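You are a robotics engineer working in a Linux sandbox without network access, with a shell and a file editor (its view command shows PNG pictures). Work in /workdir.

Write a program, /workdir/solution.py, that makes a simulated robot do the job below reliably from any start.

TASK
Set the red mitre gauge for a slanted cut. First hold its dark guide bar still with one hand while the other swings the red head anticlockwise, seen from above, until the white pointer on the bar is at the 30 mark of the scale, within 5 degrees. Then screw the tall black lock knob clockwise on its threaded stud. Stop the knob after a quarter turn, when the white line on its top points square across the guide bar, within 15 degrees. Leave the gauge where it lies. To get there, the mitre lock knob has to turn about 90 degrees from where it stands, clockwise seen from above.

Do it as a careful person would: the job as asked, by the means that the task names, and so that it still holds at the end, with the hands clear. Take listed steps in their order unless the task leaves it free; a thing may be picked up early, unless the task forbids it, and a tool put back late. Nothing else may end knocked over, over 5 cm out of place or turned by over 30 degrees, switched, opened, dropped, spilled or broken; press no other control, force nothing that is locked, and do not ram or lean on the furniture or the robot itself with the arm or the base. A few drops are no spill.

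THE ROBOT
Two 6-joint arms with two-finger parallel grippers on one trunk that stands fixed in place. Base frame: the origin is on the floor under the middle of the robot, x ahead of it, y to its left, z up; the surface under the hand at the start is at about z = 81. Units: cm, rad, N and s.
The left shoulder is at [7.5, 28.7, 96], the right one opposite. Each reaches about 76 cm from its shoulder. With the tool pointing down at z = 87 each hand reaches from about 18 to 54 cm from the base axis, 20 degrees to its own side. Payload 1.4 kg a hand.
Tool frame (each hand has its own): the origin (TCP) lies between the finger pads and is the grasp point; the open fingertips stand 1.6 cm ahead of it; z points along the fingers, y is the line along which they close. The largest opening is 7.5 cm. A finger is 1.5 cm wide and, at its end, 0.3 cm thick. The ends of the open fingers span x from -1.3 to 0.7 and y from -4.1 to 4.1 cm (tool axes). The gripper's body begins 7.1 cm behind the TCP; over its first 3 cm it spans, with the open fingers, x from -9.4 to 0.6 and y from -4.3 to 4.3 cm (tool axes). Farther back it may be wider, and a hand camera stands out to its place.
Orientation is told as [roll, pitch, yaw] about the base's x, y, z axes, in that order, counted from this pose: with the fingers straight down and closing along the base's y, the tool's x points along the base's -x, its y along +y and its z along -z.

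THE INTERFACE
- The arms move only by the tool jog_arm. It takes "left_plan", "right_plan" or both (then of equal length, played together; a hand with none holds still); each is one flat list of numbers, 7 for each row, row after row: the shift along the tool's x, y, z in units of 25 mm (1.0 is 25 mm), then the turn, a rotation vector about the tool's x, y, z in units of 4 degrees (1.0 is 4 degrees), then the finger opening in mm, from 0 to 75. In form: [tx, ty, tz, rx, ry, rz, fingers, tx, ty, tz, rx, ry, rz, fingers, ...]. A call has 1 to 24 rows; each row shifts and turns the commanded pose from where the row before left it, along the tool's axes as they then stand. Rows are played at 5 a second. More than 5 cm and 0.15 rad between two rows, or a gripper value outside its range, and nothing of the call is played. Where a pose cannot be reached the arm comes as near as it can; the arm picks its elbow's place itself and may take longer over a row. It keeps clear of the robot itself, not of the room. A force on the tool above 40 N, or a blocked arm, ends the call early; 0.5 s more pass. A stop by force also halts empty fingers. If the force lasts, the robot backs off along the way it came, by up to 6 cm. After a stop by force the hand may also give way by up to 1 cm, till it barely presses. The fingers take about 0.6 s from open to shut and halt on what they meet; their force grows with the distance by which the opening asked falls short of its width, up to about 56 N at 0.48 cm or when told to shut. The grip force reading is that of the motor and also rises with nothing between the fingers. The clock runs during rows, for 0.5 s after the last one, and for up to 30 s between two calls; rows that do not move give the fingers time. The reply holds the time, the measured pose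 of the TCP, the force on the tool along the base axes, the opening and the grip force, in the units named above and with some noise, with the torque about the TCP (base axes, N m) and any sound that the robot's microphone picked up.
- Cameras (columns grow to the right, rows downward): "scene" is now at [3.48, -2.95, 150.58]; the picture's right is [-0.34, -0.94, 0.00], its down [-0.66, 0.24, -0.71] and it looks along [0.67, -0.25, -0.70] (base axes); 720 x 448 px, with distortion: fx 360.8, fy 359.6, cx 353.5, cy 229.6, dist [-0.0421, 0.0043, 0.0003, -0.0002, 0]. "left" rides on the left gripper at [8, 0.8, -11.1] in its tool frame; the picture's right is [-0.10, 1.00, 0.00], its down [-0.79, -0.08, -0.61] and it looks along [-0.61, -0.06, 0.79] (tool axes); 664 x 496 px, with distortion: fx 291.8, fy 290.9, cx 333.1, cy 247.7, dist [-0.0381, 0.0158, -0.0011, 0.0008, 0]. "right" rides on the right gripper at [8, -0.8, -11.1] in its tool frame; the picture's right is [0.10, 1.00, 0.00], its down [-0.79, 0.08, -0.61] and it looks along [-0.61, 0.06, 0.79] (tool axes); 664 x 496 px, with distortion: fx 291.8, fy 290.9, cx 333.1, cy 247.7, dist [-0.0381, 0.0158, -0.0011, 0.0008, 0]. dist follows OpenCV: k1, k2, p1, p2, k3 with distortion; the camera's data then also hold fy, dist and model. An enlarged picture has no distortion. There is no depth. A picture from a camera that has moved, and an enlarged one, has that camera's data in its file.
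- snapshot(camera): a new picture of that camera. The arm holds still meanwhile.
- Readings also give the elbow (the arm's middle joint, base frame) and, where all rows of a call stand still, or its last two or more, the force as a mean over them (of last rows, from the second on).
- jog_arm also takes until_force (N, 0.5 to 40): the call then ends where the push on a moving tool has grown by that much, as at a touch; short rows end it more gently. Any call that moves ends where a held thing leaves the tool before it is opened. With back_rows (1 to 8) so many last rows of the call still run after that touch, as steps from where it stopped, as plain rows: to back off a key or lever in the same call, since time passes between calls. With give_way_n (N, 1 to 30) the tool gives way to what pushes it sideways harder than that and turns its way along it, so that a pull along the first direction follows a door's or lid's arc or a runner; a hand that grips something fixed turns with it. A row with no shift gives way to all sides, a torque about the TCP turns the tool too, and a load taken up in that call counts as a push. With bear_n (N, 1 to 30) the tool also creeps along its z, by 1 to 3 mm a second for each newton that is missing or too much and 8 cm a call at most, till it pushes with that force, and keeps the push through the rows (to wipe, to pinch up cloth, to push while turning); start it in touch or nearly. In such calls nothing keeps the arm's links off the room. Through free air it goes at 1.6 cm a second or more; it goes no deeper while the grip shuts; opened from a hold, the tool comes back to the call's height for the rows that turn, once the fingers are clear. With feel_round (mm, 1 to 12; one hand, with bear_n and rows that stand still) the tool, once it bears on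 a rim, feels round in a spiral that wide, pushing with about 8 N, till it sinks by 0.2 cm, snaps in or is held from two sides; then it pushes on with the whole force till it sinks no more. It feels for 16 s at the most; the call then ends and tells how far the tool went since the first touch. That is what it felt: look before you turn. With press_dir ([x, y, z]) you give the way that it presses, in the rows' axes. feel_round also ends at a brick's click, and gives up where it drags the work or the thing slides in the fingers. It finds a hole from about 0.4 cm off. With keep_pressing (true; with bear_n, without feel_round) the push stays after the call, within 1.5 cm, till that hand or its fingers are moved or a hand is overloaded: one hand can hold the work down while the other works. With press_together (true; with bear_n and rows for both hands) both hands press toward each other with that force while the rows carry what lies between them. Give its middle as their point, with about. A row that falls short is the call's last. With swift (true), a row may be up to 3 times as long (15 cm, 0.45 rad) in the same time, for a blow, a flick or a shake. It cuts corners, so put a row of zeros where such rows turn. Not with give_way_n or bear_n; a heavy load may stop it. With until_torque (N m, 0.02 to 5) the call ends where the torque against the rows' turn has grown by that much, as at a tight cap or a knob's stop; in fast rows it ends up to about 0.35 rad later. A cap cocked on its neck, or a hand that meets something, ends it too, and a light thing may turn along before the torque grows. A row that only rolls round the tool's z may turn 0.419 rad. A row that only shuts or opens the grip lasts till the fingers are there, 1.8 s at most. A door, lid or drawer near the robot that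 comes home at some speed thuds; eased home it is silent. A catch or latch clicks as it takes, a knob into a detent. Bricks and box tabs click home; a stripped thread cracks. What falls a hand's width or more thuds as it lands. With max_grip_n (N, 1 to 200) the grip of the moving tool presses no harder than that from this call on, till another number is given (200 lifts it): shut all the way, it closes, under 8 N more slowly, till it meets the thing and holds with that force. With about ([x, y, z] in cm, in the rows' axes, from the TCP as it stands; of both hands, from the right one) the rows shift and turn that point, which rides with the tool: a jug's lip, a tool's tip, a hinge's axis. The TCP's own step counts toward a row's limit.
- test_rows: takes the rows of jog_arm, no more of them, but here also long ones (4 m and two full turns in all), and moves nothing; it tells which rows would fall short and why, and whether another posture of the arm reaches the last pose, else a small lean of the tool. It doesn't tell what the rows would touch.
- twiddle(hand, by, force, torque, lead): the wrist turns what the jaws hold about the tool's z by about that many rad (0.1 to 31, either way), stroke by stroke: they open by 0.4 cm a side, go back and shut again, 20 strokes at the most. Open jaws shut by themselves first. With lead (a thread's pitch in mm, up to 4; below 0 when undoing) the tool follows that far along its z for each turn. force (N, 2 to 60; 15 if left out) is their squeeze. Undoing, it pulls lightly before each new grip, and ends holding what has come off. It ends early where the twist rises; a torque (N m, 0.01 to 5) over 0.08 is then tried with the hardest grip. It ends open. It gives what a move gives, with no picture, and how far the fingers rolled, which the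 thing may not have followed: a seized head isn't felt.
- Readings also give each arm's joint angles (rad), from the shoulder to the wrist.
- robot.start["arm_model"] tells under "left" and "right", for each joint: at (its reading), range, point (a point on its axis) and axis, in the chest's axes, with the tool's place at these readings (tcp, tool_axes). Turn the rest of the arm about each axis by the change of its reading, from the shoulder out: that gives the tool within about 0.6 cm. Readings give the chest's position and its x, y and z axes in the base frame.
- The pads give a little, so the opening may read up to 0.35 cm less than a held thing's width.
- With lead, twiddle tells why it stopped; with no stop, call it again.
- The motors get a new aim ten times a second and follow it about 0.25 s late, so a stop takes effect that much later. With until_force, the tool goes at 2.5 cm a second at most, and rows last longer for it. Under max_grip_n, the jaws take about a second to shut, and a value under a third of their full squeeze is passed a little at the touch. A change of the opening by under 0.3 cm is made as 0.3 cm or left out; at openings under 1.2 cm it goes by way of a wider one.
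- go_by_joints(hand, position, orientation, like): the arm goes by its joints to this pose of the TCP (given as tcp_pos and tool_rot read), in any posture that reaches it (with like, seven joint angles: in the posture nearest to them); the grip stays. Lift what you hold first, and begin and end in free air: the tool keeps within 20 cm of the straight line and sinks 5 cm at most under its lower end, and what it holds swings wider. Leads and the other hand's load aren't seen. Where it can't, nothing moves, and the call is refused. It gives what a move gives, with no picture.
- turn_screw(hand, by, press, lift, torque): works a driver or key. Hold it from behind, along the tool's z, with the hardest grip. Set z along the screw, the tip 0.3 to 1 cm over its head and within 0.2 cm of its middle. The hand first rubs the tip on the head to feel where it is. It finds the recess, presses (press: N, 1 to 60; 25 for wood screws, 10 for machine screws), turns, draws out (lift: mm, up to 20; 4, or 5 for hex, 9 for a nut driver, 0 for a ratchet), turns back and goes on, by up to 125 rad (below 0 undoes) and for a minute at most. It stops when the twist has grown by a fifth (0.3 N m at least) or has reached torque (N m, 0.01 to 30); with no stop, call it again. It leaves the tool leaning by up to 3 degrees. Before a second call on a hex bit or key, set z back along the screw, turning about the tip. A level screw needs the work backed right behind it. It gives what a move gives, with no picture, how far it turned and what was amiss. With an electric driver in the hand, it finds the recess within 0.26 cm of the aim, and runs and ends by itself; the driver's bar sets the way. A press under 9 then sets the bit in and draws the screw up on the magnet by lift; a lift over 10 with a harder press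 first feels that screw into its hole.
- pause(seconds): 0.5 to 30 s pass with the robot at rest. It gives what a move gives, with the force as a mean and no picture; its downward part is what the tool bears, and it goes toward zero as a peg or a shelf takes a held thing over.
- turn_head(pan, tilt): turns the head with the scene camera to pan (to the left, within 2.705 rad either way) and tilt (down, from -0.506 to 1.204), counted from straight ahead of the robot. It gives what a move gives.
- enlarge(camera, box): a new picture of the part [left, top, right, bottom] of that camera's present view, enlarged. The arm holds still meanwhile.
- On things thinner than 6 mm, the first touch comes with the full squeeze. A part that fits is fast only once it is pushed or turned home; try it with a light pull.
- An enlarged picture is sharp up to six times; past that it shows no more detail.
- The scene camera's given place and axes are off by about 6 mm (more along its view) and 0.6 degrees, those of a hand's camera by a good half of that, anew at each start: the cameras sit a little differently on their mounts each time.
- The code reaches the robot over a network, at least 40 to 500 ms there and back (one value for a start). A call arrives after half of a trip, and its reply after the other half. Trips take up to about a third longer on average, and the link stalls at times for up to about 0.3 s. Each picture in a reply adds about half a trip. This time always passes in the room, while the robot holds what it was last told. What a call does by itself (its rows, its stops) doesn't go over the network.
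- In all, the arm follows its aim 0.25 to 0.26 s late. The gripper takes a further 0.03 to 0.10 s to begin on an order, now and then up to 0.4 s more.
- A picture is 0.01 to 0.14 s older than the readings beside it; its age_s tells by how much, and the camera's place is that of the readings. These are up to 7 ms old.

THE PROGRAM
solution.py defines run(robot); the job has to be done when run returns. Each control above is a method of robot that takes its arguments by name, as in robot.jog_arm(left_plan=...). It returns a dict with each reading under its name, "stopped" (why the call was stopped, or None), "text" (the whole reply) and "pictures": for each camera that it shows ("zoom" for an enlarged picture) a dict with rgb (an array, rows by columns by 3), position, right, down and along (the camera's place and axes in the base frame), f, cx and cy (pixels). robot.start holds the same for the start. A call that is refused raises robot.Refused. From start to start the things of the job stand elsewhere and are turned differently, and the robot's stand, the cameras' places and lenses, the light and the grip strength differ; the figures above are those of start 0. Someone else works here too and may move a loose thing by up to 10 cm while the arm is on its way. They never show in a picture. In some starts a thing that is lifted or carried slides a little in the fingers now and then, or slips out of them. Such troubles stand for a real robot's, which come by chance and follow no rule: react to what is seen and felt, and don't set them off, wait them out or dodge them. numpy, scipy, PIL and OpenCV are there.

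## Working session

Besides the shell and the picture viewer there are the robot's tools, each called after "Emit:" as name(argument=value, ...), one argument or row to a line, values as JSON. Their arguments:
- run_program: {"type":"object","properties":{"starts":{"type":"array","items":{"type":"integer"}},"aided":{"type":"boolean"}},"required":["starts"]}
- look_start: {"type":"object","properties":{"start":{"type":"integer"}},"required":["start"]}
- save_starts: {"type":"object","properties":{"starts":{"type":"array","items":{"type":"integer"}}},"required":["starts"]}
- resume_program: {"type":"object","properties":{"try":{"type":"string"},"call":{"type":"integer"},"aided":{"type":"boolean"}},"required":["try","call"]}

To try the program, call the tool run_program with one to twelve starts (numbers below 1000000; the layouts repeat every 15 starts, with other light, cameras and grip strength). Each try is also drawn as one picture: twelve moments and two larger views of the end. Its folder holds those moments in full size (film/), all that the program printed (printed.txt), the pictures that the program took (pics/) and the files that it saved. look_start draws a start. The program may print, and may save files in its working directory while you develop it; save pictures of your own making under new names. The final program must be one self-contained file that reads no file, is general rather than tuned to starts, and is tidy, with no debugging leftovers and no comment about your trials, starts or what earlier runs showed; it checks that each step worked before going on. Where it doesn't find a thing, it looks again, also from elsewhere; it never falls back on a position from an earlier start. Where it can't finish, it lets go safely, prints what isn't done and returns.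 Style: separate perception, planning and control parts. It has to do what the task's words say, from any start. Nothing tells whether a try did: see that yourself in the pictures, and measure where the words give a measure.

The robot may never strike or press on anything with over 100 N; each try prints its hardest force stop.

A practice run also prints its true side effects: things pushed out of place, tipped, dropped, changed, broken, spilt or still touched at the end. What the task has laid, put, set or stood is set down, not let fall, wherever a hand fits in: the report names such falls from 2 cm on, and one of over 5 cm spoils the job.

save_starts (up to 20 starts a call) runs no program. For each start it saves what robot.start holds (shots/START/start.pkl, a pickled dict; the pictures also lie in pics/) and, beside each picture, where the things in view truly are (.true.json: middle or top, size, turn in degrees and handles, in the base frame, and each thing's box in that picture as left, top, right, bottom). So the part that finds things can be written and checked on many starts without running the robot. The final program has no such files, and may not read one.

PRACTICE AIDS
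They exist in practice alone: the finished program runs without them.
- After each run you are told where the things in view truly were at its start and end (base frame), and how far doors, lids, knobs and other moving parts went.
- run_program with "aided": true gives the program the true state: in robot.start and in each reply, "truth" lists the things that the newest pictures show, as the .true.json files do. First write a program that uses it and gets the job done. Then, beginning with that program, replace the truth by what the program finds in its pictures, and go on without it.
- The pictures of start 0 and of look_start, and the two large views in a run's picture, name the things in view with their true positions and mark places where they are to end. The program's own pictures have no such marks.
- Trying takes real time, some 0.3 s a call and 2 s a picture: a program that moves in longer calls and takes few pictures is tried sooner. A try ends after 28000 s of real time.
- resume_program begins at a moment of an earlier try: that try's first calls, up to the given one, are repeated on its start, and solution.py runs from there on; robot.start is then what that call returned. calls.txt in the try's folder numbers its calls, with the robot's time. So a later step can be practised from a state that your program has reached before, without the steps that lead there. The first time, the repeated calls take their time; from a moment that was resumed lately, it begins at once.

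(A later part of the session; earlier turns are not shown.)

```bash
cd /workdir && ls && cat runs/019_start129/log.txt | head -150 && cat runs/019_start129/calls.txt | head -80
```

```text
build.sh
dev
final.sh
final_v1.py
pics
runs
shots
solution.py
src
src_backup_c4
start0
survey (array([42.38, -2.76, 82.04]), array([149.03,  -0.2 ]), 489, 122, np.float64(0.86)) -0.5026387105837573
look left [-0.36 -0.56  1.31] [-0.88 -1.03  5.72] 279 0.67 [0.18 0.17 0.21]
moved? (array([-0.05, -0.  ,  0.08]), np.float64(-0.0), 484, np.float64(0.85))
look right [0.35 0.05 0.98] [-0.17  0.6  -4.83] 345 0.85 [0.09 0.14 0.11]
moved? (array([-0.04, -0.01,  0.08]), np.float64(-0.0), 491, np.float64(0.86))
plan head [30.  -0.5] l at[14.8 -0.   1.5] yaw180 p0.75 l0.00 sl0.00 c0.79 | r at[-1.6 -7.9  4.9] yaw-120 p0.45 l0.20 sl0.49 c1.12 room 5.1
moved? (array([-0.05, -0.03,  0.08]), np.float64(-0.1), 260, np.float64(0.94))
look left [-0.42 -0.14  0.37] [ 0.05  0.54 -0.22] 425 0.84 [0.1  0.09 0.07]
look left [-0.32  0.63  0.21] [-0.27 -0.13 -0.24] 210 0.77 [0.15 0.07 0.18]
look left [-0.07  0.11 -0.03] [-0.22 -0.38 -0.09] 223 0.78 [0.13 0.07 0.13]
arrived l at [14.89 -0.05  3.89] lag [0.02 0.04 0.19] [-0.3 -0.1 -0.2] F [0.3, 3.3, 1.1] T [0.02, 0.01, -0.04] gap 4.61 0.0 []
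down 0.4 height 1.09 l at [14.76  0.08  2.62] lag [ 0.09 -0.16  0.81] [-0.4 -0.2 -0.4] F [-1.8, 2.4, 11.1] T [0.74, 1.37, -0.05] gap 4.61 0.0 []
survey (array([42.38, -2.76, 82.03]), array([149.03,  -0.21]), 485, 122, np.float64(0.86)) -0.17103267977028824
plan head [30.   -0.17] r at[14.3  0.1  1.7] yaw-0 p-0.00 l-0.10 sl0.10 c0.25 | l at[-1.8 -7.6  4.8] yaw140 p0.60 l-0.20 sl0.63 c1.56 room 3.3
moved? too little
look right [-0.19 -0.36 -0.06] [ 0.01  0.62 -0.53] 377 0.82 [0.08 0.12 0.15]
look right [-0.06 -0.1  -0.13] [-0.1   0.09  0.43] 59 1.0 [0.25 0.22 0.37]
look right [-0.03 -0.03 -0.05] [-0.04  0.    0.23] 58 1.0 [0.22 0.18 0.32]
arrived r at [14.41  0.39  4.25] lag [-0.06  0.33  0.65] [0.5 0.4 0. ] F [0.0, 1.0, 1.3] T [-0.05, -0.01, 0.02] gap 4.61 0.0 []
down 0.4 height 0.76 r at [14.35  0.26  2.48] lag [-0.    0.31  0.76] [0.6 0.3 0. ] F [-1.0, 0.0, 1.8] T [-0.05, -0.02, -0.06] gap 4.61 0.1 []
down 0.8 height 0.41 r at [14.29  0.23  2.12] lag [0.07 0.32 0.8 ] [ 0.7  0.2 -0.1] F [0.2, 2.9, 1.6] T [-0.05, 0.01, -0.04] gap 4.61 0.1 []
down 1.2 height 0.20 r at [14.36  0.11  1.91] lag [0.08 0.46 0.99] [ 0.7  0.2 -0.1] F [1.9, 3.9, 3.9] T [-0.15, 0.18, 0.0] gap 4.61 0.0 []
down 1.6 height 0.16 r at [14.33  0.12  1.87] lag [0.1  0.44 1.34] [ 0.7  0.2 -0.1] F [-0.2, 1.9, 5.2] T [-0.12, 0.16, 0.0] gap 4.61 0.3 []
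shut r at [14.3   0.13  1.86] lag [0.12 0.42 1.04] [ 0.8  0.2 -0.1] F [-0.6, -0.9, 2.9] T [-0.13, 0.02, -0.08] gap 1.91 50.6 []
look left [ 0.19 -0.12 -0.46] [ 1.14 -0.49  0.39] 248 0.64 [0.19 0.17 0.11]
rejected 214 0.5257985257985258
moved? (array([-0.12, -0.01,  0.21]), np.float64(0.1), 191, np.float64(0.77))
rejected 194 0.5286103542234333
moved? (array([-0.12, -0.01,  0.22]), np.float64(0.1), 191, np.float64(0.77))
arrived l at [-3.64 -7.83  5.86] lag [0.47 0.03 1.  ] [-1.  -1.   0.1] F [4.3, -0.9, 2.9] T [0.01, 0.08, -0.03] gap 0.0 34.7 []
pushed l at [-0.28 -7.98  4.76] lag [ 0.49 -0.07 -0.09] [-0.6 -0.4  0.4] F [3.9, -1.4, 0.7] T [0.05, 0.04, -0.09] gap 0.0 34.8 []
       r at [14.3   0.13  1.86] lag [0.12 0.42 1.04] [ 0.8  0.2 -0.2] F [-2.7, -0.5, 3.5] T [-0.17, 0.04, -0.1] gap 1.91 51.2 []
swing 12.9 [(array([13.91,  0.4 ]), 127, np.float64(0.67)), (array([14.13,  0.85]), 92, np.float64(0.62)), None]
pushed l at [ 1.63 -7.71  4.81] lag [ 0.39 -0.03 -0.04] [-0.2 -0.5  0.1] F [5.1, -1.6, -0.1] T [0.06, 0.04, -0.05] gap 0.0 34.1 []
       r at [14.3   0.13  1.86] lag [0.12 0.42 1.04] [ 0.8  0.2 -0.2] F [-0.9, -1.0, 2.9] T [-0.18, 0.1, -0.12] gap 1.91 50.5 []
swing 26.4 [(array([11.97,  0.43]), 125, np.float64(0.64)), (array([25.7 ,  0.85]), 118, np.float64(0.74)), None]
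pushed l at [ 2.04 -7.61  4.74] lag [ 0.47 -0.03 -0.1 ] [-0.2 -0.2  0.3] F [4.8, -1.8, 0.5] T [0.02, 0.04, -0.05] gap 0.0 34.8 []
       r at [14.3   0.13  1.86] lag [0.12 0.42 1.04] [ 0.8  0.2 -0.2] F [-0.8, -1.5, 3.8] T [-0.17, 0.08, -0.09] gap 1.91 51.6 []
swing 30.0 [(array([14.77,  0.45]), 116, np.float64(0.61)), (array([28.98,  0.76]), 118, np.float64(0.74)), None]
pushed l at [ 2.29 -7.52  4.74] lag [ 0.41 -0.02 -0.1 ] [-0.3 -0.4  0.1] F [1.0, -0.1, 0.0] T [0.01, -0.02, -0.05] gap 0.0 34.4 []
       r at [14.3   0.13  1.86] lag [0.12 0.42 1.04] [ 0.8  0.2 -0.2] F [-1.5, -0.5, 3.0] T [-0.12, 0.07, -0.08] gap 1.91 51.0 []
swing 31.5 [(array([16.82,  0.46]), 114, np.float64(0.6)), (array([31.02,  0.72]), 120, np.float64(0.76)), None]
survey (array([42.33, -2.76, 82.12]), array([149.2 ,  31.34]), 458, 120, np.float64(0.83)) 0.1458753921305257
plan knob [31.34 45.07] l at[14.5  0.1  1.8] yaw180 p0.30 l0.10 sl0.10 c0.34 | r at[-0.1  0.3  8.3] yaw-67 p0.45 l0.00 sl0.00 c0.29 room 5.3
moved? (array([ 0.04,  0.05, -0.08]), np.float64(0.3), 216, np.float64(0.9))
look left [-0.12 -0.2  -0.08] [-0.6   1.06  0.09] 366 0.85 [0.09 0.1  0.1 ]
look left [-0.04  0.06  0.1 ] [ 0.37 -0.13  0.62] 249 0.84 [0.07 0.1  0.1 ]
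look left [-0.08 -0.08  0.09] [-0.03  0.04  0.08] 227 0.85 [0.07 0.08 0.12]
arrived l at [14.68  0.27  4.1 ] lag [ 0.01 -0.18 -0.09] [-0.2 -0.5  0.6] F [-1.9, 0.0, -1.5] T [0.01, 0.02, 0.01] gap 4.64 0.0 []
down 0.4 height 1.14 l at [14.37  0.24  2.91] lag [ 0.21 -0.45  0.59] [-0.7 -1.1  0.8] F [-0.4, -0.1, 0.9] T [0.05, 0.0, 0.03] gap 4.64 0.0 []
down 0.8 height 0.70 l at [14.37  0.28  2.48] lag [ 0.2  -0.48  0.55] [-0.8 -1.2  0.8] F [-0.2, 0.4, 2.6] T [0.02, 0.02, 0.05] gap 4.64 0.1 []
down 1.2 height 0.32 l at [14.27  0.29  2.1 ] lag [ 0.27 -0.54  0.57] [-0.7 -1.1  0.8] F [-0.4, 0.0, 2.7] T [0.06, 0.0, 0.05] gap 4.64 0.1 []
down 1.6 height 0.22 l at [14.26  0.3   2.  ] lag [ 0.28 -0.56  0.87] [-0.8 -1.2  0.8] F [-0.3, -0.8, 3.7] T [-0.17, 0.01, 0.05] gap 4.64 0.0 []
shut l at [14.25  0.24  2.  ] lag [ 0.31 -0.51  0.57] [-0.9 -1.1  1.2] F [-0.8, -1.4, 2.7] T [-0.15, -0.02, 0.17] gap 1.86 50.9 []
look right [0.63 0.59 0.48] [-2.21  1.49  0.37] 373 0.84 [0.14 0.09 0.1 ]
look right [-0.02  0.16 -0.09] [-0.31  0.26  0.11] 308 0.79 [0.11 0.09 0.08]
look right [ 0.01 -0.12 -0.08] [-0.13  0.25  0.12] 269 0.72 [0.09 0.08 0.06]
arrived r at [-5.53  0.42  8.32] lag [-0.03 -0.24  0.46] [ 0.5  0.  -0.5] F [-2.9, -1.2, 0.0] T [0.0, 0.02, -0.01] gap 5.42 0.1 []
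shut r at [-5.64  0.37  8.26] lag [ 0.09 -0.25  0.4 ] [ 0.2  0.  -0.5] F [-2.7, -0.8, 0.1] T [0.04, 0.08, 0.01] gap 2.58 31.0 []
screwed r at [-5.23  0.29  8.28] lag [ 0.04 -0.12  0.39] [0.1 0.8 1. ] F [4.1, 1.1, 1.9] T [-0.03, 0.18, 0.2] gap 2.58 30.1 []
        l at [14.27  0.31  1.98] lag [ 0.25 -0.56  0.54] [-1.4 -0.6  1.3] F [0.1, 0.5, 2.7] T [-0.29, 0.08, 0.13] gap 1.86 50.8 []
survey (array([42.3 , -2.85, 82.1 ]), array([149.18,  31.29]), 468, 120, np.float64(0.85)) 47.416044241725984
plan knob [31.29 90.  ] l at[14.5  0.1  1.8] yaw180 p0.30 l0.10 sl0.10 c0.34 | r at[-0.3  0.1  8.3] yaw-22 p0.45 l0.00 sl0.00 c0.23 room 5.3
moved? (array([ 0.03,  0.05, -0.07]), np.float64(0.3), 217, np.float64(0.9))
look left [ 0.1  -0.03 -0.19] [-0.21  0.28 -0.54] 370 0.85 [0.09 0.1  0.1 ]
look left [0.01 0.02 0.07] [ 0.34 -0.3   0.6 ] 241 0.82 [0.07 0.09 0.1 ]
look left [-0.06 -0.05  0.05] [-0.09 -0.04  0.14] 219 0.86 [0.06 0.08 0.12]
arrived l at [14.4   0.31  4.25] lag [ 0.25 -0.41  0.33] [-0.8 -1.1  0.8] F [0.1, -2.7, 1.2] T [0.01, 0.02, 0.06] gap 4.55 0.1 []
down 0.4 height 0.76 l at [14.49  0.21  2.54] lag [ 0.17 -0.42  0.51] [-0.9 -1.2  0.8] F [0.4, -0.6, 1.4] T [0.06, 0.04, 0.04] gap 4.55 0.1 []
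down 0.8 height 0.41 l at [14.38  0.22  2.19] lag [ 0.26 -0.49  0.55] [-0.9 -1.2  0.8] F [-1.2, -0.4, 1.5] T [0.07, 0.01, -0.01] gap 4.55 0.0 []
down 1.2 height 0.26 l at [14.32  0.25  2.04] lag [ 0.3  -0.55  0.8 ] [-1.  -1.3  0.8] F [-0.2, -1.1, 4.5] T [-0.12, 0.03, 0.0] gap 4.55 0.1 []
down 1.6 height 0.25 l at [14.31  0.26  2.03] lag [ 0.31 -0.56  1.19] [-1.  -1.3  0.8] F [-0.9, -0.5, 6.8] T [-0.14, 0.05, 0.0] gap 4.55 0.0 []
shut l at [14.27  0.28  2.  ] lag [ 0.33 -0.6   0.86] [-1.  -1.3  1.1] F [0.7, -0.9, 4.1] T [-0.08, 0.02, 0.1] gap 1.88 50.7 []
look right [-0.02 -0.16  0.33] [ 0.25 -0.41 -0.02] 345 0.81 [0.16 0.11 0.11]
look right [-0.04  0.01 -0.13] [0.25 0.02 0.1 ] 330 0.84 [0.12 0.1  0.09]
look right [-0.07 -0.15 -0.12] [ 0.4  -0.22 -0.01] 280 0.75 [0.09 0.09 0.07]
arrived r at [-5.62  0.38  8.43] lag [ 0.18 -0.08  0.92] [1.1 0.1 0.1] F [4.9, 0.8, 2.0] T [-0.06, 0.05, 0.09] gap 5.37 0.0 []
shut r at [-5.65  0.43  8.19] lag [ 0.18 -0.14  0.68] [ 0.5  0.1 -0.2] F [1.4, -0.1, 1.7] T [-0.02, 0.17, 0.02] gap 2.58 31.0 []
screwed r at [-5.2   0.47  8.17] lag [ 0.03 -0.08  0.61] [0.5 0.4 0.8] F [2.0, -0.4, 3.5] T [0.11, 0.13, 0.29] gap 2.58 30.0 []
        l at [14.28  0.3   1.99] lag [ 0.31 -0.61  0.84] [-1.4 -1.2  1.3] F [0.1, -0.4, 4.2] T [-0.35, 0.14, 0.23] gap 1.86 50.7 []
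survey (array([42.29, -2.9 , 82.1 ]), array([149.2 ,  31.26]), 482, 120, np.float64(0.88)) 94.21194282678864
1 3.8 s jog_arm
2 3.9 s snapshot
3 6.9 s jog_arm
4 7.0 s snapshot
5 8.7 s turn_head
6 8.8 s snapshot
7 10.3 s enlarge
8 16.8 s jog_arm
9 16.9 s snapshot
10 23.8 s jog_arm
11 23.9 s enlarge
12 29.0 s jog_arm
13 29.1 s snapshot
14 35.8 s jog_arm
15 35.8 s enlarge
16 55.2 s jog_arm
17 55.3 s enlarge
18 55.6 s snapshot
19 58.9 s jog_arm
20 59.0 s snapshot
21 61.6 s jog_arm
22 61.7 s snapshot
23 63.6 s jog_arm
24 64.4 s jog_arm
25 66.2 s jog_arm
26 67.1 s jog_arm
27 68.4 s jog_arm
28 73.2 s jog_arm
29 77.6 s jog_arm
30 77.9 s snapshot
31 79.6 s enlarge
32 102.6 s jog_arm
33 104.8 s jog_arm
34 104.8 s enlarge
35 105.0 s snapshot
36 108.5 s jog_arm
37 108.6 s snapshot
38 110.9 s jog_arm
39 111.0 s snapshot
40 113.0 s jog_arm
41 114.0 s jog_arm
42 115.2 s jog_arm
43 116.0 s jog_arm
44 116.8 s jog_arm
45 117.5 s jog_arm
46 118.3 s jog_arm
47 119.2 s jog_arm
48 121.0 s jog_arm
49 125.9 s jog_arm
50 126.0 s snapshot
51 129.0 s jog_arm
52 129.1 s snapshot
53 129.3 s enlarge
54 131.3 s jog_arm
55 131.4 s snapshot
56 131.6 s enlarge
57 134.8 s jog_arm
58 138.0 s jog_arm
59 138.1 s enlarge
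60 138.6 s snapshot
61 139.1 s snapshot
62 141.3 s jog_arm
63 141.3 s enlarge
64 141.8 s snapshot
65 142.3 s snapshot
66 143.8 s jog_arm
67 143.9 s enlarge
68 144.4 s snapshot
69 144.9 s snapshot
70 146.1 s jog_arm
71 146.2 s enlarge
72 146.7 s snapshot
73 147.2 s snapshot
74 153.0 s jog_arm
75 157.4 s jog_arm
76 159.0 s jog_arm
77 164.4 s jog_arm
78 169.8 s jog_arm
79 172.0 s jog_arm
80 172.1 s snapshot
```

```bash
cd /workdir && wc -l src/*.py && cat src/a_geometry.py src/c_planning.py
```

```text
  327 src/a_geometry.py
  413 src/b_perception.py
  294 src/c_planning.py
  440 src/d_control.py
 1474 total
"""Set a mitre gauge to 30 degrees and screw its lock knob a quarter turn.

Parts: geometry (the gauge and the arms), perception, planning, control, and run().
Lengths are in cm and angles in rad. A pose is a 4 x 4 matrix in the base frame.
"""
from dataclasses import dataclass, replace
from itertools import product

import cv2
import numpy as np
from scipy.spatial import KDTree
from scipy.spatial.distance import cdist
from scipy.spatial.transform import Rotation

# ======================================================================================
# Geometry
# ======================================================================================

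DEG = np.pi / 180
UP = np.array([0.0, 0.0, 1.0])
HANDS = ("left", "right")
FINGERS_DOWN = np.diag([-1.0, 1.0, -1.0])
BENCH_Z = 81.0   # about; the head camera measures it


def other(hand):
    return "right" if hand == "left" else "left"


def turn(axis, angle):
    """The rotation matrix for an angle about a unit axis."""
    x, y, z = axis
    skew = np.array([[0, -z, y], [z, 0, -x], [-y, x, 0]])
    return np.eye(3) + np.sin(angle) * skew + (1 - np.cos(angle)) * skew @ skew


def from_rotvec(vector):
    angle = np.linalg.norm(vector)
    return turn(np.asarray(vector) / angle, angle) if angle > 1e-12 else np.eye(3)


def to_rotvec(matrix):
    return Rotation.from_matrix(matrix).as_rotvec()


def pose_of(rotation=None, position=(0.0, 0.0, 0.0)):
    pose = np.eye(4)
    if rotation is not None:
        pose[:3, :3] = rotation
    pose[:3, 3] = position
    return pose


def about(centre, rotation):
    """The motion that turns everything about a point."""
    return pose_of(rotation, centre - rotation @ centre)


def shifted(pose, shift):
    return pose_of(pose[:3, :3], pose[:3, 3] + shift)


def place(pose, points):
    return np.asarray(points, float) @ pose[:3, :3].T + pose[:3, 3]


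def apart(pose, another):
    """The distance and the angle between two poses."""
    step = np.linalg.inv(pose) @ another
    return np.array([np.linalg.norm(step[:3, 3]), np.linalg.norm(to_rotvec(step[:3, :3]))])


def wrap(angle):
    return (angle + np.pi) % (2 * np.pi) - np.pi


def unit(vectors):
    return vectors / np.maximum(np.linalg.norm(vectors, axis=-1, keepdims=True), 1e-9)


def cross(a, b):
    """The cross product of two single vectors, much quicker than numpy's."""
    (ax, ay, az), (bx, by, bz) = a, b
    return np.array([ay * bz - az * by, az * bx - ax * bz, ax * by - ay * bx])


def angle_about(axis, a, b):
    """The turn about a unit axis that brings a round to b."""
    return np.arctan2(axis @ cross(a, b), a @ b - (a @ axis) * (b @ axis))


# ---- The gauge. Its frame lies on the bench under the pivot, x along the bar's long end.

BENCH, RED, METAL, BAR, BLACK, WHITE = range(6)   # colours
BAR_WIDTH, BAR_HEIGHT, BAR_ENDS = 1.9, 0.9, (-14.0, 16.0)
DISC_RADIUS, DISC_TOP = 9.0, 1.7
UPRIGHT_BACK, UPRIGHT_TOP = -0.5, 5.5
FENCE_BACK, FENCE_FRONT, FENCE_TOP = 0.8, 2.6, 5.8
KNOB_AT, KNOB_RADIUS, KNOB_WIDTH, KNOB_TOP = np.array([-5.5, 0.0, 0.0]), 1.47, 2.7, 9.0


class Prism:
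    """An upright convex solid on the bar, the head or the knob."""

    def __init__(self, part, outline, low, high, colour, side_colour=None):
        self.part, self.low, self.high = part, low, high
        self.outline = np.array(outline, float)
        sides = np.roll(self.outline, -1, 0) - self.outline
        outward = unit(np.c_[sides[:, 1], -sides[:, 0]])
        self.normals = np.vstack([UP, -UP, np.c_[outward, np.zeros(len(outward))]])
        self.offsets = np.r_[high, -low, (outward * self.outline).sum(1)]
        side_colour = colour if side_colour is None else side_colour
        self.colours = np.array([colour] + [side_colour] * (len(outward) + 1))

    def edges(self):
        for a, b in zip(self.outline, np.roll(self.outline, -1, 0)):
            yield np.r_[a, self.high], np.r_[b, self.high]
            yield np.r_[a, self.low], np.r_[b, self.low]
            if self.high - self.low > 2:
                yield np.r_[a, self.low], np.r_[a, self.high]


def rectangle(x0, x1, y0, y1):
    return [(x0, y0), (x1, y0), (x1, y1), (x0, y1)]


def arc(radius, first, last, count):
    angles = np.linspace(first, last, count) * DEG
    return radius * np.c_[np.cos(angles), np.sin(angles)]


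SOLIDS = [
    Prism("bar", rectangle(*BAR_ENDS, -BAR_WIDTH / 2, BAR_WIDTH / 2), 0, BAR_HEIGHT, BAR, BLACK),
    Prism("bar", rectangle(-14.0, -12.2, -3, 3), 0, 0.25, METAL, BENCH),
    Prism("head", arc(DISC_RADIUS, 90, 270, 25), 1.0, DISC_TOP, RED),
    Prism("head", rectangle(UPRIGHT_BACK, FENCE_BACK, -9, 9), 1.0, UPRIGHT_TOP, RED),
    Prism("head", rectangle(FENCE_BACK, FENCE_FRONT, -20, 16.7), 1.0, FENCE_TOP, METAL),
    Prism("head", rectangle(FENCE_BACK, FENCE_FRONT, 16.7, 20.3), 1.0, FENCE_TOP, BLACK),
    Prism("knob", arc(KNOB_RADIUS, 0, 315, 8), 6.2, KNOB_TOP - 0.3, BLACK),
    Prism("knob", arc(0.8, 0, 315, 8), 1.9, 6.2, BLACK),
    Prism("knob", arc(1.1, 0, 315, 8), DISC_TOP, 1.9, METAL),
]
FENCE_KNOBS = [Prism("head", rectangle(-2.8, UPRIGHT_BACK, y - 1.1, y + 1.1), 2.7, 4.9, BLACK)
               for y in (-3.6, 3.6)]
WHITE_LINES = [("head", np.r_[a, DISC_TOP], np.r_[b, DISC_TOP])
               for a, b in zip(arc(8.25, 135, 225, 7), arc(8.85, 135, 225, 7))]
WHITE_LINES += [("bar", np.array([-10.4, 0, BAR_HEIGHT]), np.array([-9.5, 0, BAR_HEIGHT])),
                ("knob", np.array([-1.15, 0, KNOB_TOP]), np.array([-0.1, 0, KNOB_TOP]))]


@dataclass(frozen=True)
class Gauge:
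    """The bar's pose, the head's swing (anticlockwise) and the knob's turn (clockwise)."""
    pose: np.ndarray
    swing: float = 0.0
    screw: float = 0.0

    def frame(self, part):
        if part == "head":
            return self.pose @ pose_of(turn(UP, self.swing))
        if part == "knob":
            return self.pose @ pose_of(turn(UP, -self.screw), KNOB_AT)
        return self.pose

    @property
    def pivot(self):
        return self.pose[:3, 3]

    @property
    def yaw(self):
        return np.arctan2(self.pose[1, 0], self.pose[0, 0])

    def moved(self, motion):
        return replace(self, pose=motion @ self.pose)

    def shift_from(self, gauge):
        return np.linalg.norm((self.pivot - gauge.pivot)[:2])

    def distance(self, points):
        """How far each point is from the gauge, a little short near corners."""
        nearest = np.full(len(points), np.inf)
        for solid in SOLIDS + FENCE_KNOBS:
            local = place(np.linalg.inv(self.frame(solid.part)), points)
            beyond = local @ solid.normals.T - solid.offsets
            upward, sideways = beyond[:, :2].max(1), beyond[:, 2:].max(1)
            corner = (upward > 0) & (sideways > 0)
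            gap = np.where(corner, np.hypot(upward, sideways), np.maximum(upward, sideways))
            nearest = np.minimum(nearest, gap)
        return nearest


# ---- The arms, with spheres (x, y, z, radius) for their bulk.

TIP_AHEAD = 1.6
FULL_OPENING = 7.5


def finger_spheres():
    """One finger in the tool frame, its pad on the plane y = 0."""
    spheres = []
    for z, radius, back in [(1.3, 0.3, -0.7), (0.6, 0.35, -1.3), (-0.2, 0.45, -1.9),
                            (-1.1, 0.6, -2.7), (-2.2, 0.85, -3.8), (-3.5, 1.3, -5.8),
                            (-5.2, 1.7, -9.5)]:
        count = int(np.ceil((0.7 - back - 2 * radius) / (1.3 * radius))) + 1
        spheres += [(x, radius, z, radius) for x in np.linspace(0.7 - radius, back + radius, count)]
    return np.array(spheres)


FINGER = finger_spheres()
GRIPPER_BODY = np.array(
    [(x, y, -7.8, 2.0) for x in (-7.6, -4.4, -1.2) for y in (-2.9, 0, 2.9)]
    + [(-4.4, 0, z, 3.2) for z in (-11, -14, -17)])
CAMERA_BODY = np.array([(x, 0, -13, 1.0) for x in (0, 2, 4, 6)] + [(8.8, 0, -12.2, 2.2)])


def hand_spheres(tool, opening, camera=True):
    finger = FINGER + [0, opening / 2, 0, 0]
    local = np.vstack([finger, finger * [1, -1, 1, 1], GRIPPER_BODY] + [CAMERA_BODY] * camera)
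    return np.c_[place(tool, local[:, :3]), local[:, 3]]


class Arm:
    """The kinematics of one arm, from the model that the robot gives."""
    MOVING = [0, 1, 3, 4, 5, 6]

    def __init__(self, start, hand):
        model = start["arm_model"][hand]
        chest = pose_of(np.array(start["chest axes"]).T, start["chest position"])
        self.home = np.array(model["at"])[self.MOVING]
        self.limits = np.array(model["range"])[self.MOVING]
        self.points = place(chest, model["point"])[self.MOVING]
        self.axes = unit((np.array(model["axis"]) @ chest[:3, :3].T)[self.MOVING])
        tool_axes = Rotation.from_matrix(np.array(model["tool_axes"]).T).as_matrix()
        self.tool = chest @ pose_of(tool_axes, model["tcp"])
        self.bent = angle_about(self.axes[2], *np.diff(self.points[1:4], axis=0))

    def forward(self, joints):
        """The tool's pose, and a point and the axis of each joint."""
        rotation, shift = np.eye(3), np.zeros(3)
        points, axes = np.empty((6, 3)), np.empty((6, 3))
        for k in range(6):
            points[k], axes[k] = rotation @ self.points[k] + shift, rotation @ self.axes[k]
            rotation = rotation @ turn(self.axes[k], joints[k] - self.home[k])
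            shift = points[k] - rotation @ self.points[k]
        return pose_of(rotation, shift) @ self.tool, points, axes

    def inverse(self, goal):
        """The joint angles that reach a pose, in their ranges or not, or None. The first joint
        swings the plane that the next three pitch in; the last two axes cross at the wrist."""
        base, shoulder, elbow, hinge = self.points[:4]
        swing_axis, pitch_axis, _, _, swivel_axis, roll_axis = self.axes
        wrist = self.points[5] + roll_axis * (roll_axis @ (self.points[4] - self.points[5]))
        motion = goal @ np.linalg.inv(self.tool)
        swing = angle_about(swing_axis, wrist - base, place(motion, wrist) - base)
        motion = about(base, turn(swing_axis, -swing)) @ motion
        pointing = motion[:3, :3] @ roll_axis
        at_home = angle_about(swivel_axis, pitch_axis, roll_axis)
        swivel = np.sign(at_home) * np.arccos(np.clip(pitch_axis @ pointing, -1, 1)) - at_home
        pitch = angle_about(pitch_axis, turn(swivel_axis, swivel) @ roll_axis, pointing)
        left_over = (turn(pitch_axis, pitch) @ turn(swivel_axis, swivel)).T @ motion[:3, :3]
        roll = angle_about(roll_axis, swivel_axis, left_over @ swivel_axis)
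        span = place(motion, wrist) - turn(pitch_axis, pitch) @ (wrist - hinge) - shoulder
        upper, fore = elbow - shoulder, hinge - elbow
        cosine = ((span @ span - upper @ upper - fore @ fore)
                  / (2 * np.linalg.norm(upper) * np.linalg.norm(fore)))
        if abs(cosine) > 0.999:
            return None
        bend = np.sign(self.bent) * np.arccos(cosine) - self.bent
        lift = angle_about(pitch_axis, upper + turn(pitch_axis, bend) @ fore, span)
        return wrap(self.home + [swing, lift, bend, pitch - lift - bend, swivel, roll])

    def slack(self, joints):
        """How far the joint nearest to its end is from it. A nearly straight elbow counts too."""
        bent = abs(self.bent + joints[2] - self.home[2])
        lowest, highest = self.limits.T
        return min((joints - lowest).min(), (highest - joints).min(), bent - 0.4)

    def link_spheres(self, joints):
        _, points, axes = self.forward(joints)
        shoulder, elbow, wrist, swivel = points[1:5]
        motor = swivel + 2.5 * unit(swivel - points[5] - axes[5] * (axes[5] @ (swivel - points[5])))
        centres = np.vstack([np.linspace(shoulder, elbow, 5), np.linspace(elbow, wrist, 6)[1:],
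                             swivel, motor])
        return np.c_[centres, [4.5] * 4 + [6.5, 6.5, 5.5, 4.5, 4.5, 4.5, 3.8, 3.8]]


class TrueArm:
    """An arm with what is known of its errors: an offset on each joint's reading and a shift,
    kept by a Kalman filter that the hand's camera feeds."""

    def __init__(self, start, hand):
        self.model = Arm(start, hand)
        self.offsets, self.shift = np.zeros(6), np.zeros(3)
        self.covariance = np.diag(np.r_[np.array([1.2, 2, 3, 4, 3, 4]) * DEG, 1, 1, 1] ** 2)
        self.last_seen, self.is_known = self.model.home, False

    def tool(self, joints):
        return shifted(self.model.forward(joints + self.offsets)[0], self.shift)

    def reach(self, goal, slack=0.0):
        """The joint readings at which the tool truly has this pose, or None."""
        joints = self.model.inverse(shifted(goal, -self.shift))
        if joints is None or self.model.slack(joints - self.offsets) < slack:
            return None
        return joints - self.offsets

    def spheres(self, joints, opening):
        links = self.model.link_spheres(joints + self.offsets) + np.r_[self.shift, 0]
        return np.vstack([hand_spheres(self.tool(joints), opening), links])

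    def learn(self, joints, seen, noise):
        """Take in a pose at which the tool was seen, with the covariance of that sighting."""
        travel = min(np.linalg.norm(joints - self.last_seen), 1.5)
        self.covariance += np.diag(np.r_[[0.15 * DEG + 0.5 * DEG * travel] * 6,
                                         [0.15 + 0.15 * travel] * 3] ** 2)
        self.last_seen, self.is_known = joints, True
        tool, points, axes = self.model.forward(joints + self.offsets)
        slope = np.block([[np.cross(axes, tool[:3, 3] - points).T, np.eye(3)],
                          [axes.T, np.zeros((3, 3))]])
        miss = np.r_[seen[:3, 3] - tool[:3, 3] - self.shift,
                     to_rotvec(seen[:3, :3] @ tool[:3, :3].T)]
        gain = self.covariance @ slope.T @ np.linalg.inv(slope @ self.covariance @ slope.T + noise)
        change = gain @ miss
        self.offsets, self.shift = self.offsets + change[:6], self.shift + change[6:]
        self.covariance = (np.eye(9) - gain @ slope) @ self.covariance


# ======================================================================================
# Planning
# ======================================================================================

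HOVER = 8.0          # how far back from its place on the gauge a hand starts and ends
ARM_GAP = 1.2        # the least room between the two arms at work
TRAVEL_GAP = 4.0     # the least room round an arm on its way; doubled while its errors are unknown
JOINT_SLACK = 0.1    # the least way that a joint keeps from its ends
LAST_RESORT = 7.0    # the added cost of a grasp that is used only where no other will do
PITCHES = np.arange(-3, 10) * 0.15


@dataclass(frozen=True)
class Setting:
    """An angle of the gauge that has to be set, and in how many strokes that may be done."""
    part: str
    angle: str
    goal: float
    tolerance: float
    strokes: tuple

    def error(self, gauge):
        return wrap(self.goal - getattr(gauge, self.angle))

    def is_met(self, gauge, share=0.9):
        return abs(self.error(gauge)) < share * self.tolerance

    def is_well_met(self, gauge):
        return self.is_met(gauge, 0.55)

    def after_stroke(self, gauge, strokes):
        """The gauge after the first of so many equal strokes."""
        angle = getattr(gauge, self.angle) + self.error(gauge) / strokes
        return replace(gauge, **{self.angle: angle})


SWUNG = Setting("head", "swing", 30 * DEG, 5 * DEG, (1, 2))
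LOCKED = Setting("knob", "screw", 90 * DEG, 15 * DEG, (1, 2, 3))
UNLOCKED = replace(LOCKED, goal=0.0)


@dataclass(frozen=True, eq=False)
class Grasp:
    """A hand's place on a part of the gauge and its way there, told in that part's frame."""
    part: str
    pose: np.ndarray
    way_out: np.ndarray
    cost: float
    width: float = 0.0       # of what the fingers pinch; they stay shut where this is 0
    stand_off: float = 0.0   # how far along x from its place the hand comes down

    @property
    def opening(self):
        return self.width + 2.7 if self.width else 0.0

    def backed(self, back):
        return shifted(self.pose, [self.stand_off, 0, 0] + back * self.way_out)

    def on(self, gauge):
        return gauge.frame(self.part) @ self.pose

    def off(self, gauge, back):
        return gauge.frame(self.part) @ self.backed(back)

    def way(self, gauge, first, last):
        return [self.off(gauge, back) for back in np.linspace(first, last, 4)[1:]]

    def is_like(self, grasp):
        return self.part == grasp.part and np.linalg.norm((self.pose - grasp.pose)[:3, :3]) < 0.45


def tool_axes(yaw, lean, pitch):
    """Fingers that point down but for a lean along their closing line and a pitch about it."""
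    return turn(UP, yaw) @ turn([1, 0, 0], lean) @ turn([0, 1, 0], -pitch) @ FINGERS_DOWN


def tool_over(spot, rotation, opening):
    """The pose that has the fingers' pads over a spot and their lowest point level with it."""
    fingers = hand_spheres(pose_of(rotation), opening)[:2 * len(FINGER)]
    x, y, _ = rotation @ [0, 0, TIP_AHEAD - (0.8 if opening else 0.3)]
    return pose_of(rotation, np.subtract(spot, [x, y, (fingers[:, 2] - fingers[:, 3]).min()]))


def pinches(part, spot, yaws, leans, width):
    """Pinches may pitch freely about the line that they close along, but lean little."""
    for yaw, lean, pitch in product(yaws, leans, PITCHES):
        pose = tool_over(spot, tool_axes(yaw, lean, pitch), width)
        for slant in (0, pitch) if pitch > 0.4 else (0,):
            cost = pitch ** 2 + 25 * lean ** 2 + 0.2 * slant
            yield Grasp(part, pose, -tool_axes(yaw, lean, slant)[:, 2], cost, width)


def presses(x):
    """Shut fingers that bear on the top of the bar."""
    for yaw, lean, pitch in product(np.arange(0, 360, 30) * DEG, (-0.3, 0, 0.3), (0, 0.3, 0.6)):
        pose = tool_over((x, 0, BAR_HEIGHT), tool_axes(yaw, lean, pitch), 0)
        yield Grasp("bar", pose, UP, LAST_RESORT + pitch ** 2 + 2 * lean ** 2)


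def pushes(face, top, along, way, toll):
    """Shut fingers against the head's upright face at x = face, pushing along x or against it."""
    yaws, leans = np.arange(0, 360, 20) * DEG, np.arange(-2, 3) * 0.2
    for yaw, lean, pitch in product(yaws, leans, PITCHES[1:-2]):
        rotation = tool_axes(yaw, lean, pitch)
        overhang = max(-way * rotation[0, 2], 0)
        if overhang > 0.65:
            continue
        pose = tool_over((0, along, 3.2), rotation, 0)
        x, y, z, radius = hand_spheres(pose, 0)[:2 * len(FINGER)].T
        bulge = radius ** 2 - np.maximum(z - top, 0) ** 2
        forward = np.where(bulge > 0, way * x + np.sqrt(np.abs(bulge)), -np.inf)
        touching = forward > forward.max() - 0.25
        pose[:2, 3] += face - way * forward.max(), along - y[touching].mean()
        for slant in (0, 1) if pitch > 0.4 else (0,):
            cost = toll + pitch ** 2 + 2 * lean ** 2 + 3 * overhang ** 2 + 0.1 * slant
            yield Grasp("head", pose, -rotation[:, 2] if slant else UP, cost, stand_off=-1.4 * way)


def grasps_on(part, sense=1):
    """The head is pushed on its red upright, failing that on the fence that it carries.
    The knob is pinched by two flats. The bar is pinched, failing that pressed down."""
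    if part == "head":
        return [*pushes(UPRIGHT_BACK, UPRIGHT_TOP, -7.7 * sense, 1, 0),
                *pushes(FENCE_FRONT, FENCE_TOP, 13 * sense, -1, LAST_RESORT)]
    if part == "knob":
        flats = np.arange(22.5, 360, 45) * DEG
        return [*pinches(part, (0, 0, 6.7), flats, np.arange(-2, 3) * 0.1, KNOB_WIDTH)]
    return [grasp for x in (14.3, 12.5, 10.5, 8.5) for grasp in (
        *pinches(part, (x, 0, 0), (0, np.pi), np.arange(-3, 4) * 0.1, BAR_WIDTH), *presses(x))]


def poses_over(gauge):
    """Poses, with their costs, that point at the gauge from well above it."""
    for yaw, pitch, back in product(np.arange(0, 360, 20) * DEG, np.arange(5) * 0.25, (20, 24, 28)):
        rotation = tool_axes(yaw, 0, pitch)
        yield pose_of(rotation, gauge.pivot - back * rotation[:, 2]), 0.02 * back + 0.2 * pitch


def poses_near(pose):
    """Poses, with their costs, at and round a given one."""
    for tilt, *shift in product((0, 0.3, 0.6), range(-12, 13, 4), range(-12, 13, 4), (0, 4, 8)):
        tilted = pose @ pose_of(turn([0, 1, 0], tilt))
        yield shifted(tilted, shift), 0.02 * np.linalg.norm(shift) + 0.3 * tilt


def share_seen(camera, points):
    """How much of some points a hand's camera shows past the fingers, steep views counting most."""
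    x, y, z = place(np.linalg.inv(camera), points).T
    in_picture = (z > 6) & (np.abs(x) < 1.05 * z) & (np.abs(y) < 0.8 * z)
    past_fingers = (y < 0) | (np.abs(x) > 0.75 * z)
    steepness = np.clip(unit(camera[:3, 3] - points)[:, 2] / 0.7, 0, 1)
    return (in_picture * past_fingers * steepness).mean()


def room_between(spheres, others):
    return (cdist(spheres[:, :3], others[:, :3]) - spheres[:, 3:] - others[:, 3]).min()


def between(start, end, share):
    return replace(start, swing=start.swing + share * (end.swing - start.swing),
                   screw=start.screw + share * (end.screw - start.screw))


@dataclass(frozen=True, eq=False)
class Job:
    """One hand's share of a step: its grasp, if any, and the room that it takes up."""
    hand: str
    grasp: Grasp | None
    spheres: np.ndarray
    cost: float


class Planner:
    """Finds grasps, places to look from and paths, clear of the bench and what is on it."""

    def __init__(self, arms, clutter, failed):
        self.arms, self.failed = arms, failed
        self.clutter = KDTree(np.vstack([clutter, [0, 0, 0]]))

    def room_to_clutter(self, spheres):
        distances, _ = self.clutter.query(spheres[:, :3], distance_upper_bound=15)
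        return (distances - spheres[:, 3]).min() - 1

    def room(self, spheres, gauge, other_arm):
        return min((gauge.distance(spheres[:, :3]) - spheres[:, 3]).min(),
                   (spheres[:, 2] - spheres[:, 3]).min() - gauge.pivot[2],
                   self.room_to_clutter(spheres), room_between(spheres, other_arm))

    def job(self, hand, grasp, start, end):
        """Check a grasp on the way in, through the stroke and on the way out. None if it fails."""
        arm = self.arms[hand]
        ends = (start,) if grasp.part == "bar" else (start, end)
        stages = [(gauge, back) for back in (0, HOVER, HOVER / 2, 1.5) for gauge in ends]
        if grasp.part != "bar":
            stages += [(between(start, end, share), None) for share in (0.5, 1.1)]
        postures = []
        for gauge, back in stages:
            pose = grasp.on(gauge) if back is None else grasp.off(gauge, back)
            postures.append(arm.reach(pose, JOINT_SLACK))
            if postures[-1] is None:
                return None
        passed, tightest = [], np.inf
        for (gauge, back), joints in zip(stages, postures):
            spheres = arm.spheres(joints, grasp.opening)
            room = gauge.distance(spheres[:, :3]) - spheres[:, 3]
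            bulk = spheres[:, 3] > 1.2
            above = spheres[bulk, 2] - spheres[bulk, 3] - gauge.pivot[2]
            tightest = min(tightest, room[bulk].min() + 0.5 * (back is None), above.min())
            touches = back is None or (back == 0 and not grasp.width and not grasp.stand_off)
            if tightest < 1.0 or (room.min() < 0.6 and not touches):
                return None
            passed.append(spheres)
        tightest = min(tightest, self.room_to_clutter(np.vstack(passed)) - 1)
        if tightest < 0:
            return None
        slack = min(arm.model.slack(joints) for joints in postures)
        cost = grasp.cost + 20 * max(0.35 - slack, 0) ** 2 + 0.4 * max(3 - tightest, 0) ** 2
        cost += 1.5 * sum(job.hand == hand and job.grasp.is_like(grasp) for job in self.failed)
        return Job(hand, grasp, passed[0] if grasp.part == "bar" else np.vstack(passed), cost)

    def jobs(self, hand, grasps, start, end):
        found = (self.job(hand, grasp, start, end) for grasp in grasps)
        return sorted(filter(None, found), key=lambda job: job.cost)

    def step(self, setting, start):
        """The best next stroke for a setting: the state of the gauge after it, the job of the
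        hand that holds the bar, and the job of the hand that turns. None if there is none.
        The head is swung only with the bar held; the knob may at worst be turned without."""
        best, least = None, np.inf
        grasps = grasps_on(setting.part, np.sign(setting.error(start)))
        holds = {hand: self.jobs(hand, grasps_on("bar"), start, start) for hand in HANDS}
        if setting.part == "knob":
            for hand in HANDS:
                holds[hand].append(Job(hand, None, np.zeros((1, 4)), 2 * LAST_RESORT))
        for strokes, holder in product(setting.strokes, HANDS):
            toll = 2.0 * (strokes - 1)
            if toll >= least or not holds[holder]:
                continue
            end = setting.after_stroke(start, strokes)
            hopeful = [grasp for grasp in grasps if toll + grasp.cost < least]
            for hold, work in product(holds[holder], self.jobs(other(holder), hopeful, start, end)):
                if toll + hold.cost + work.cost < least:
                    room = room_between(hold.spheres, work.spheres)
                    crowding = 0.15 * max(6 - room, 0) ** 2 + 2 * max(3 - room, 0) ** 2
                    cost = toll + hold.cost + work.cost + crowding
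                    if room > ARM_GAP and cost < least:
                        best, least = (end, hold, work), cost
        return best

    def travel_gap(self, hand):
        return TRAVEL_GAP if self.arms[hand].is_known else 2 * TRAVEL_GAP

    def lookouts(self, hand, poses, gauge, mount, other_arm):
        """Up to four unlike postures from which the hand's camera sees much of the gauge."""
        arm, gap, found = self.arms[hand], self.travel_gap(hand), []
        points = OUTLINE.placed(gauge, np.arange(len(OUTLINE.points)))
        points = points[np.linalg.norm(points - gauge.pivot, axis=1) < 14]
        rated = [(cost - share_seen(pose @ mount, points), pose) for pose, cost in poses]
        for _, pose in sorted(rated, key=lambda pair: pair[0]):
            joints = arm.reach(pose, JOINT_SLACK)
            if joints is None or any(np.abs(joints - known).max() < 0.3 for known in found):
                continue
            if self.room(arm.spheres(joints, FULL_OPENING), gauge, other_arm) > gap:
                found.append(joints)
            if len(found) == 4:
                break
        return found

    def path(self, hand, start, goal, opening, gauge, other_arm):
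        """Joint angles that lead from start to goal with room all round, or None."""
        arm, gap = self.arms[hand], self.travel_gap(hand)

        def room_at(joints):
            return self.room(arm.spheres(joints, opening), gauge, other_arm)

        def room_needed(joints):
            return min(gap, room_at_start - 0.3 + 3 * np.abs(joints - start).max(),
                       room_at_goal - 0.3 + 3 * np.abs(joints - goal).max())

        def is_clear(a, b):
            count = int(np.abs(b - a).max() / 0.05) + 2
            return all(room_at(joints) > room_needed(joints) for joints in np.linspace(a, b, count))

        room_at_start, room_at_goal = room_at(start), room_at(goal)
        if is_clear(start, goal):
            return [goal]
        draw = np.random.default_rng(0)
        vias = start + draw.uniform(0, 1, (400, 6)) * (goal - start)
        vias += draw.normal(0, 0.25, vias.shape)
        for via in sorted(vias, key=lambda q: np.linalg.norm(q - start) + np.linalg.norm(goal - q)):
            if (arm.model.slack(via) > JOINT_SLACK and room_at(via) > gap
                    and is_clear(via, goal) and is_clear(start, via)):
                return [via, goal]
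        return None
```

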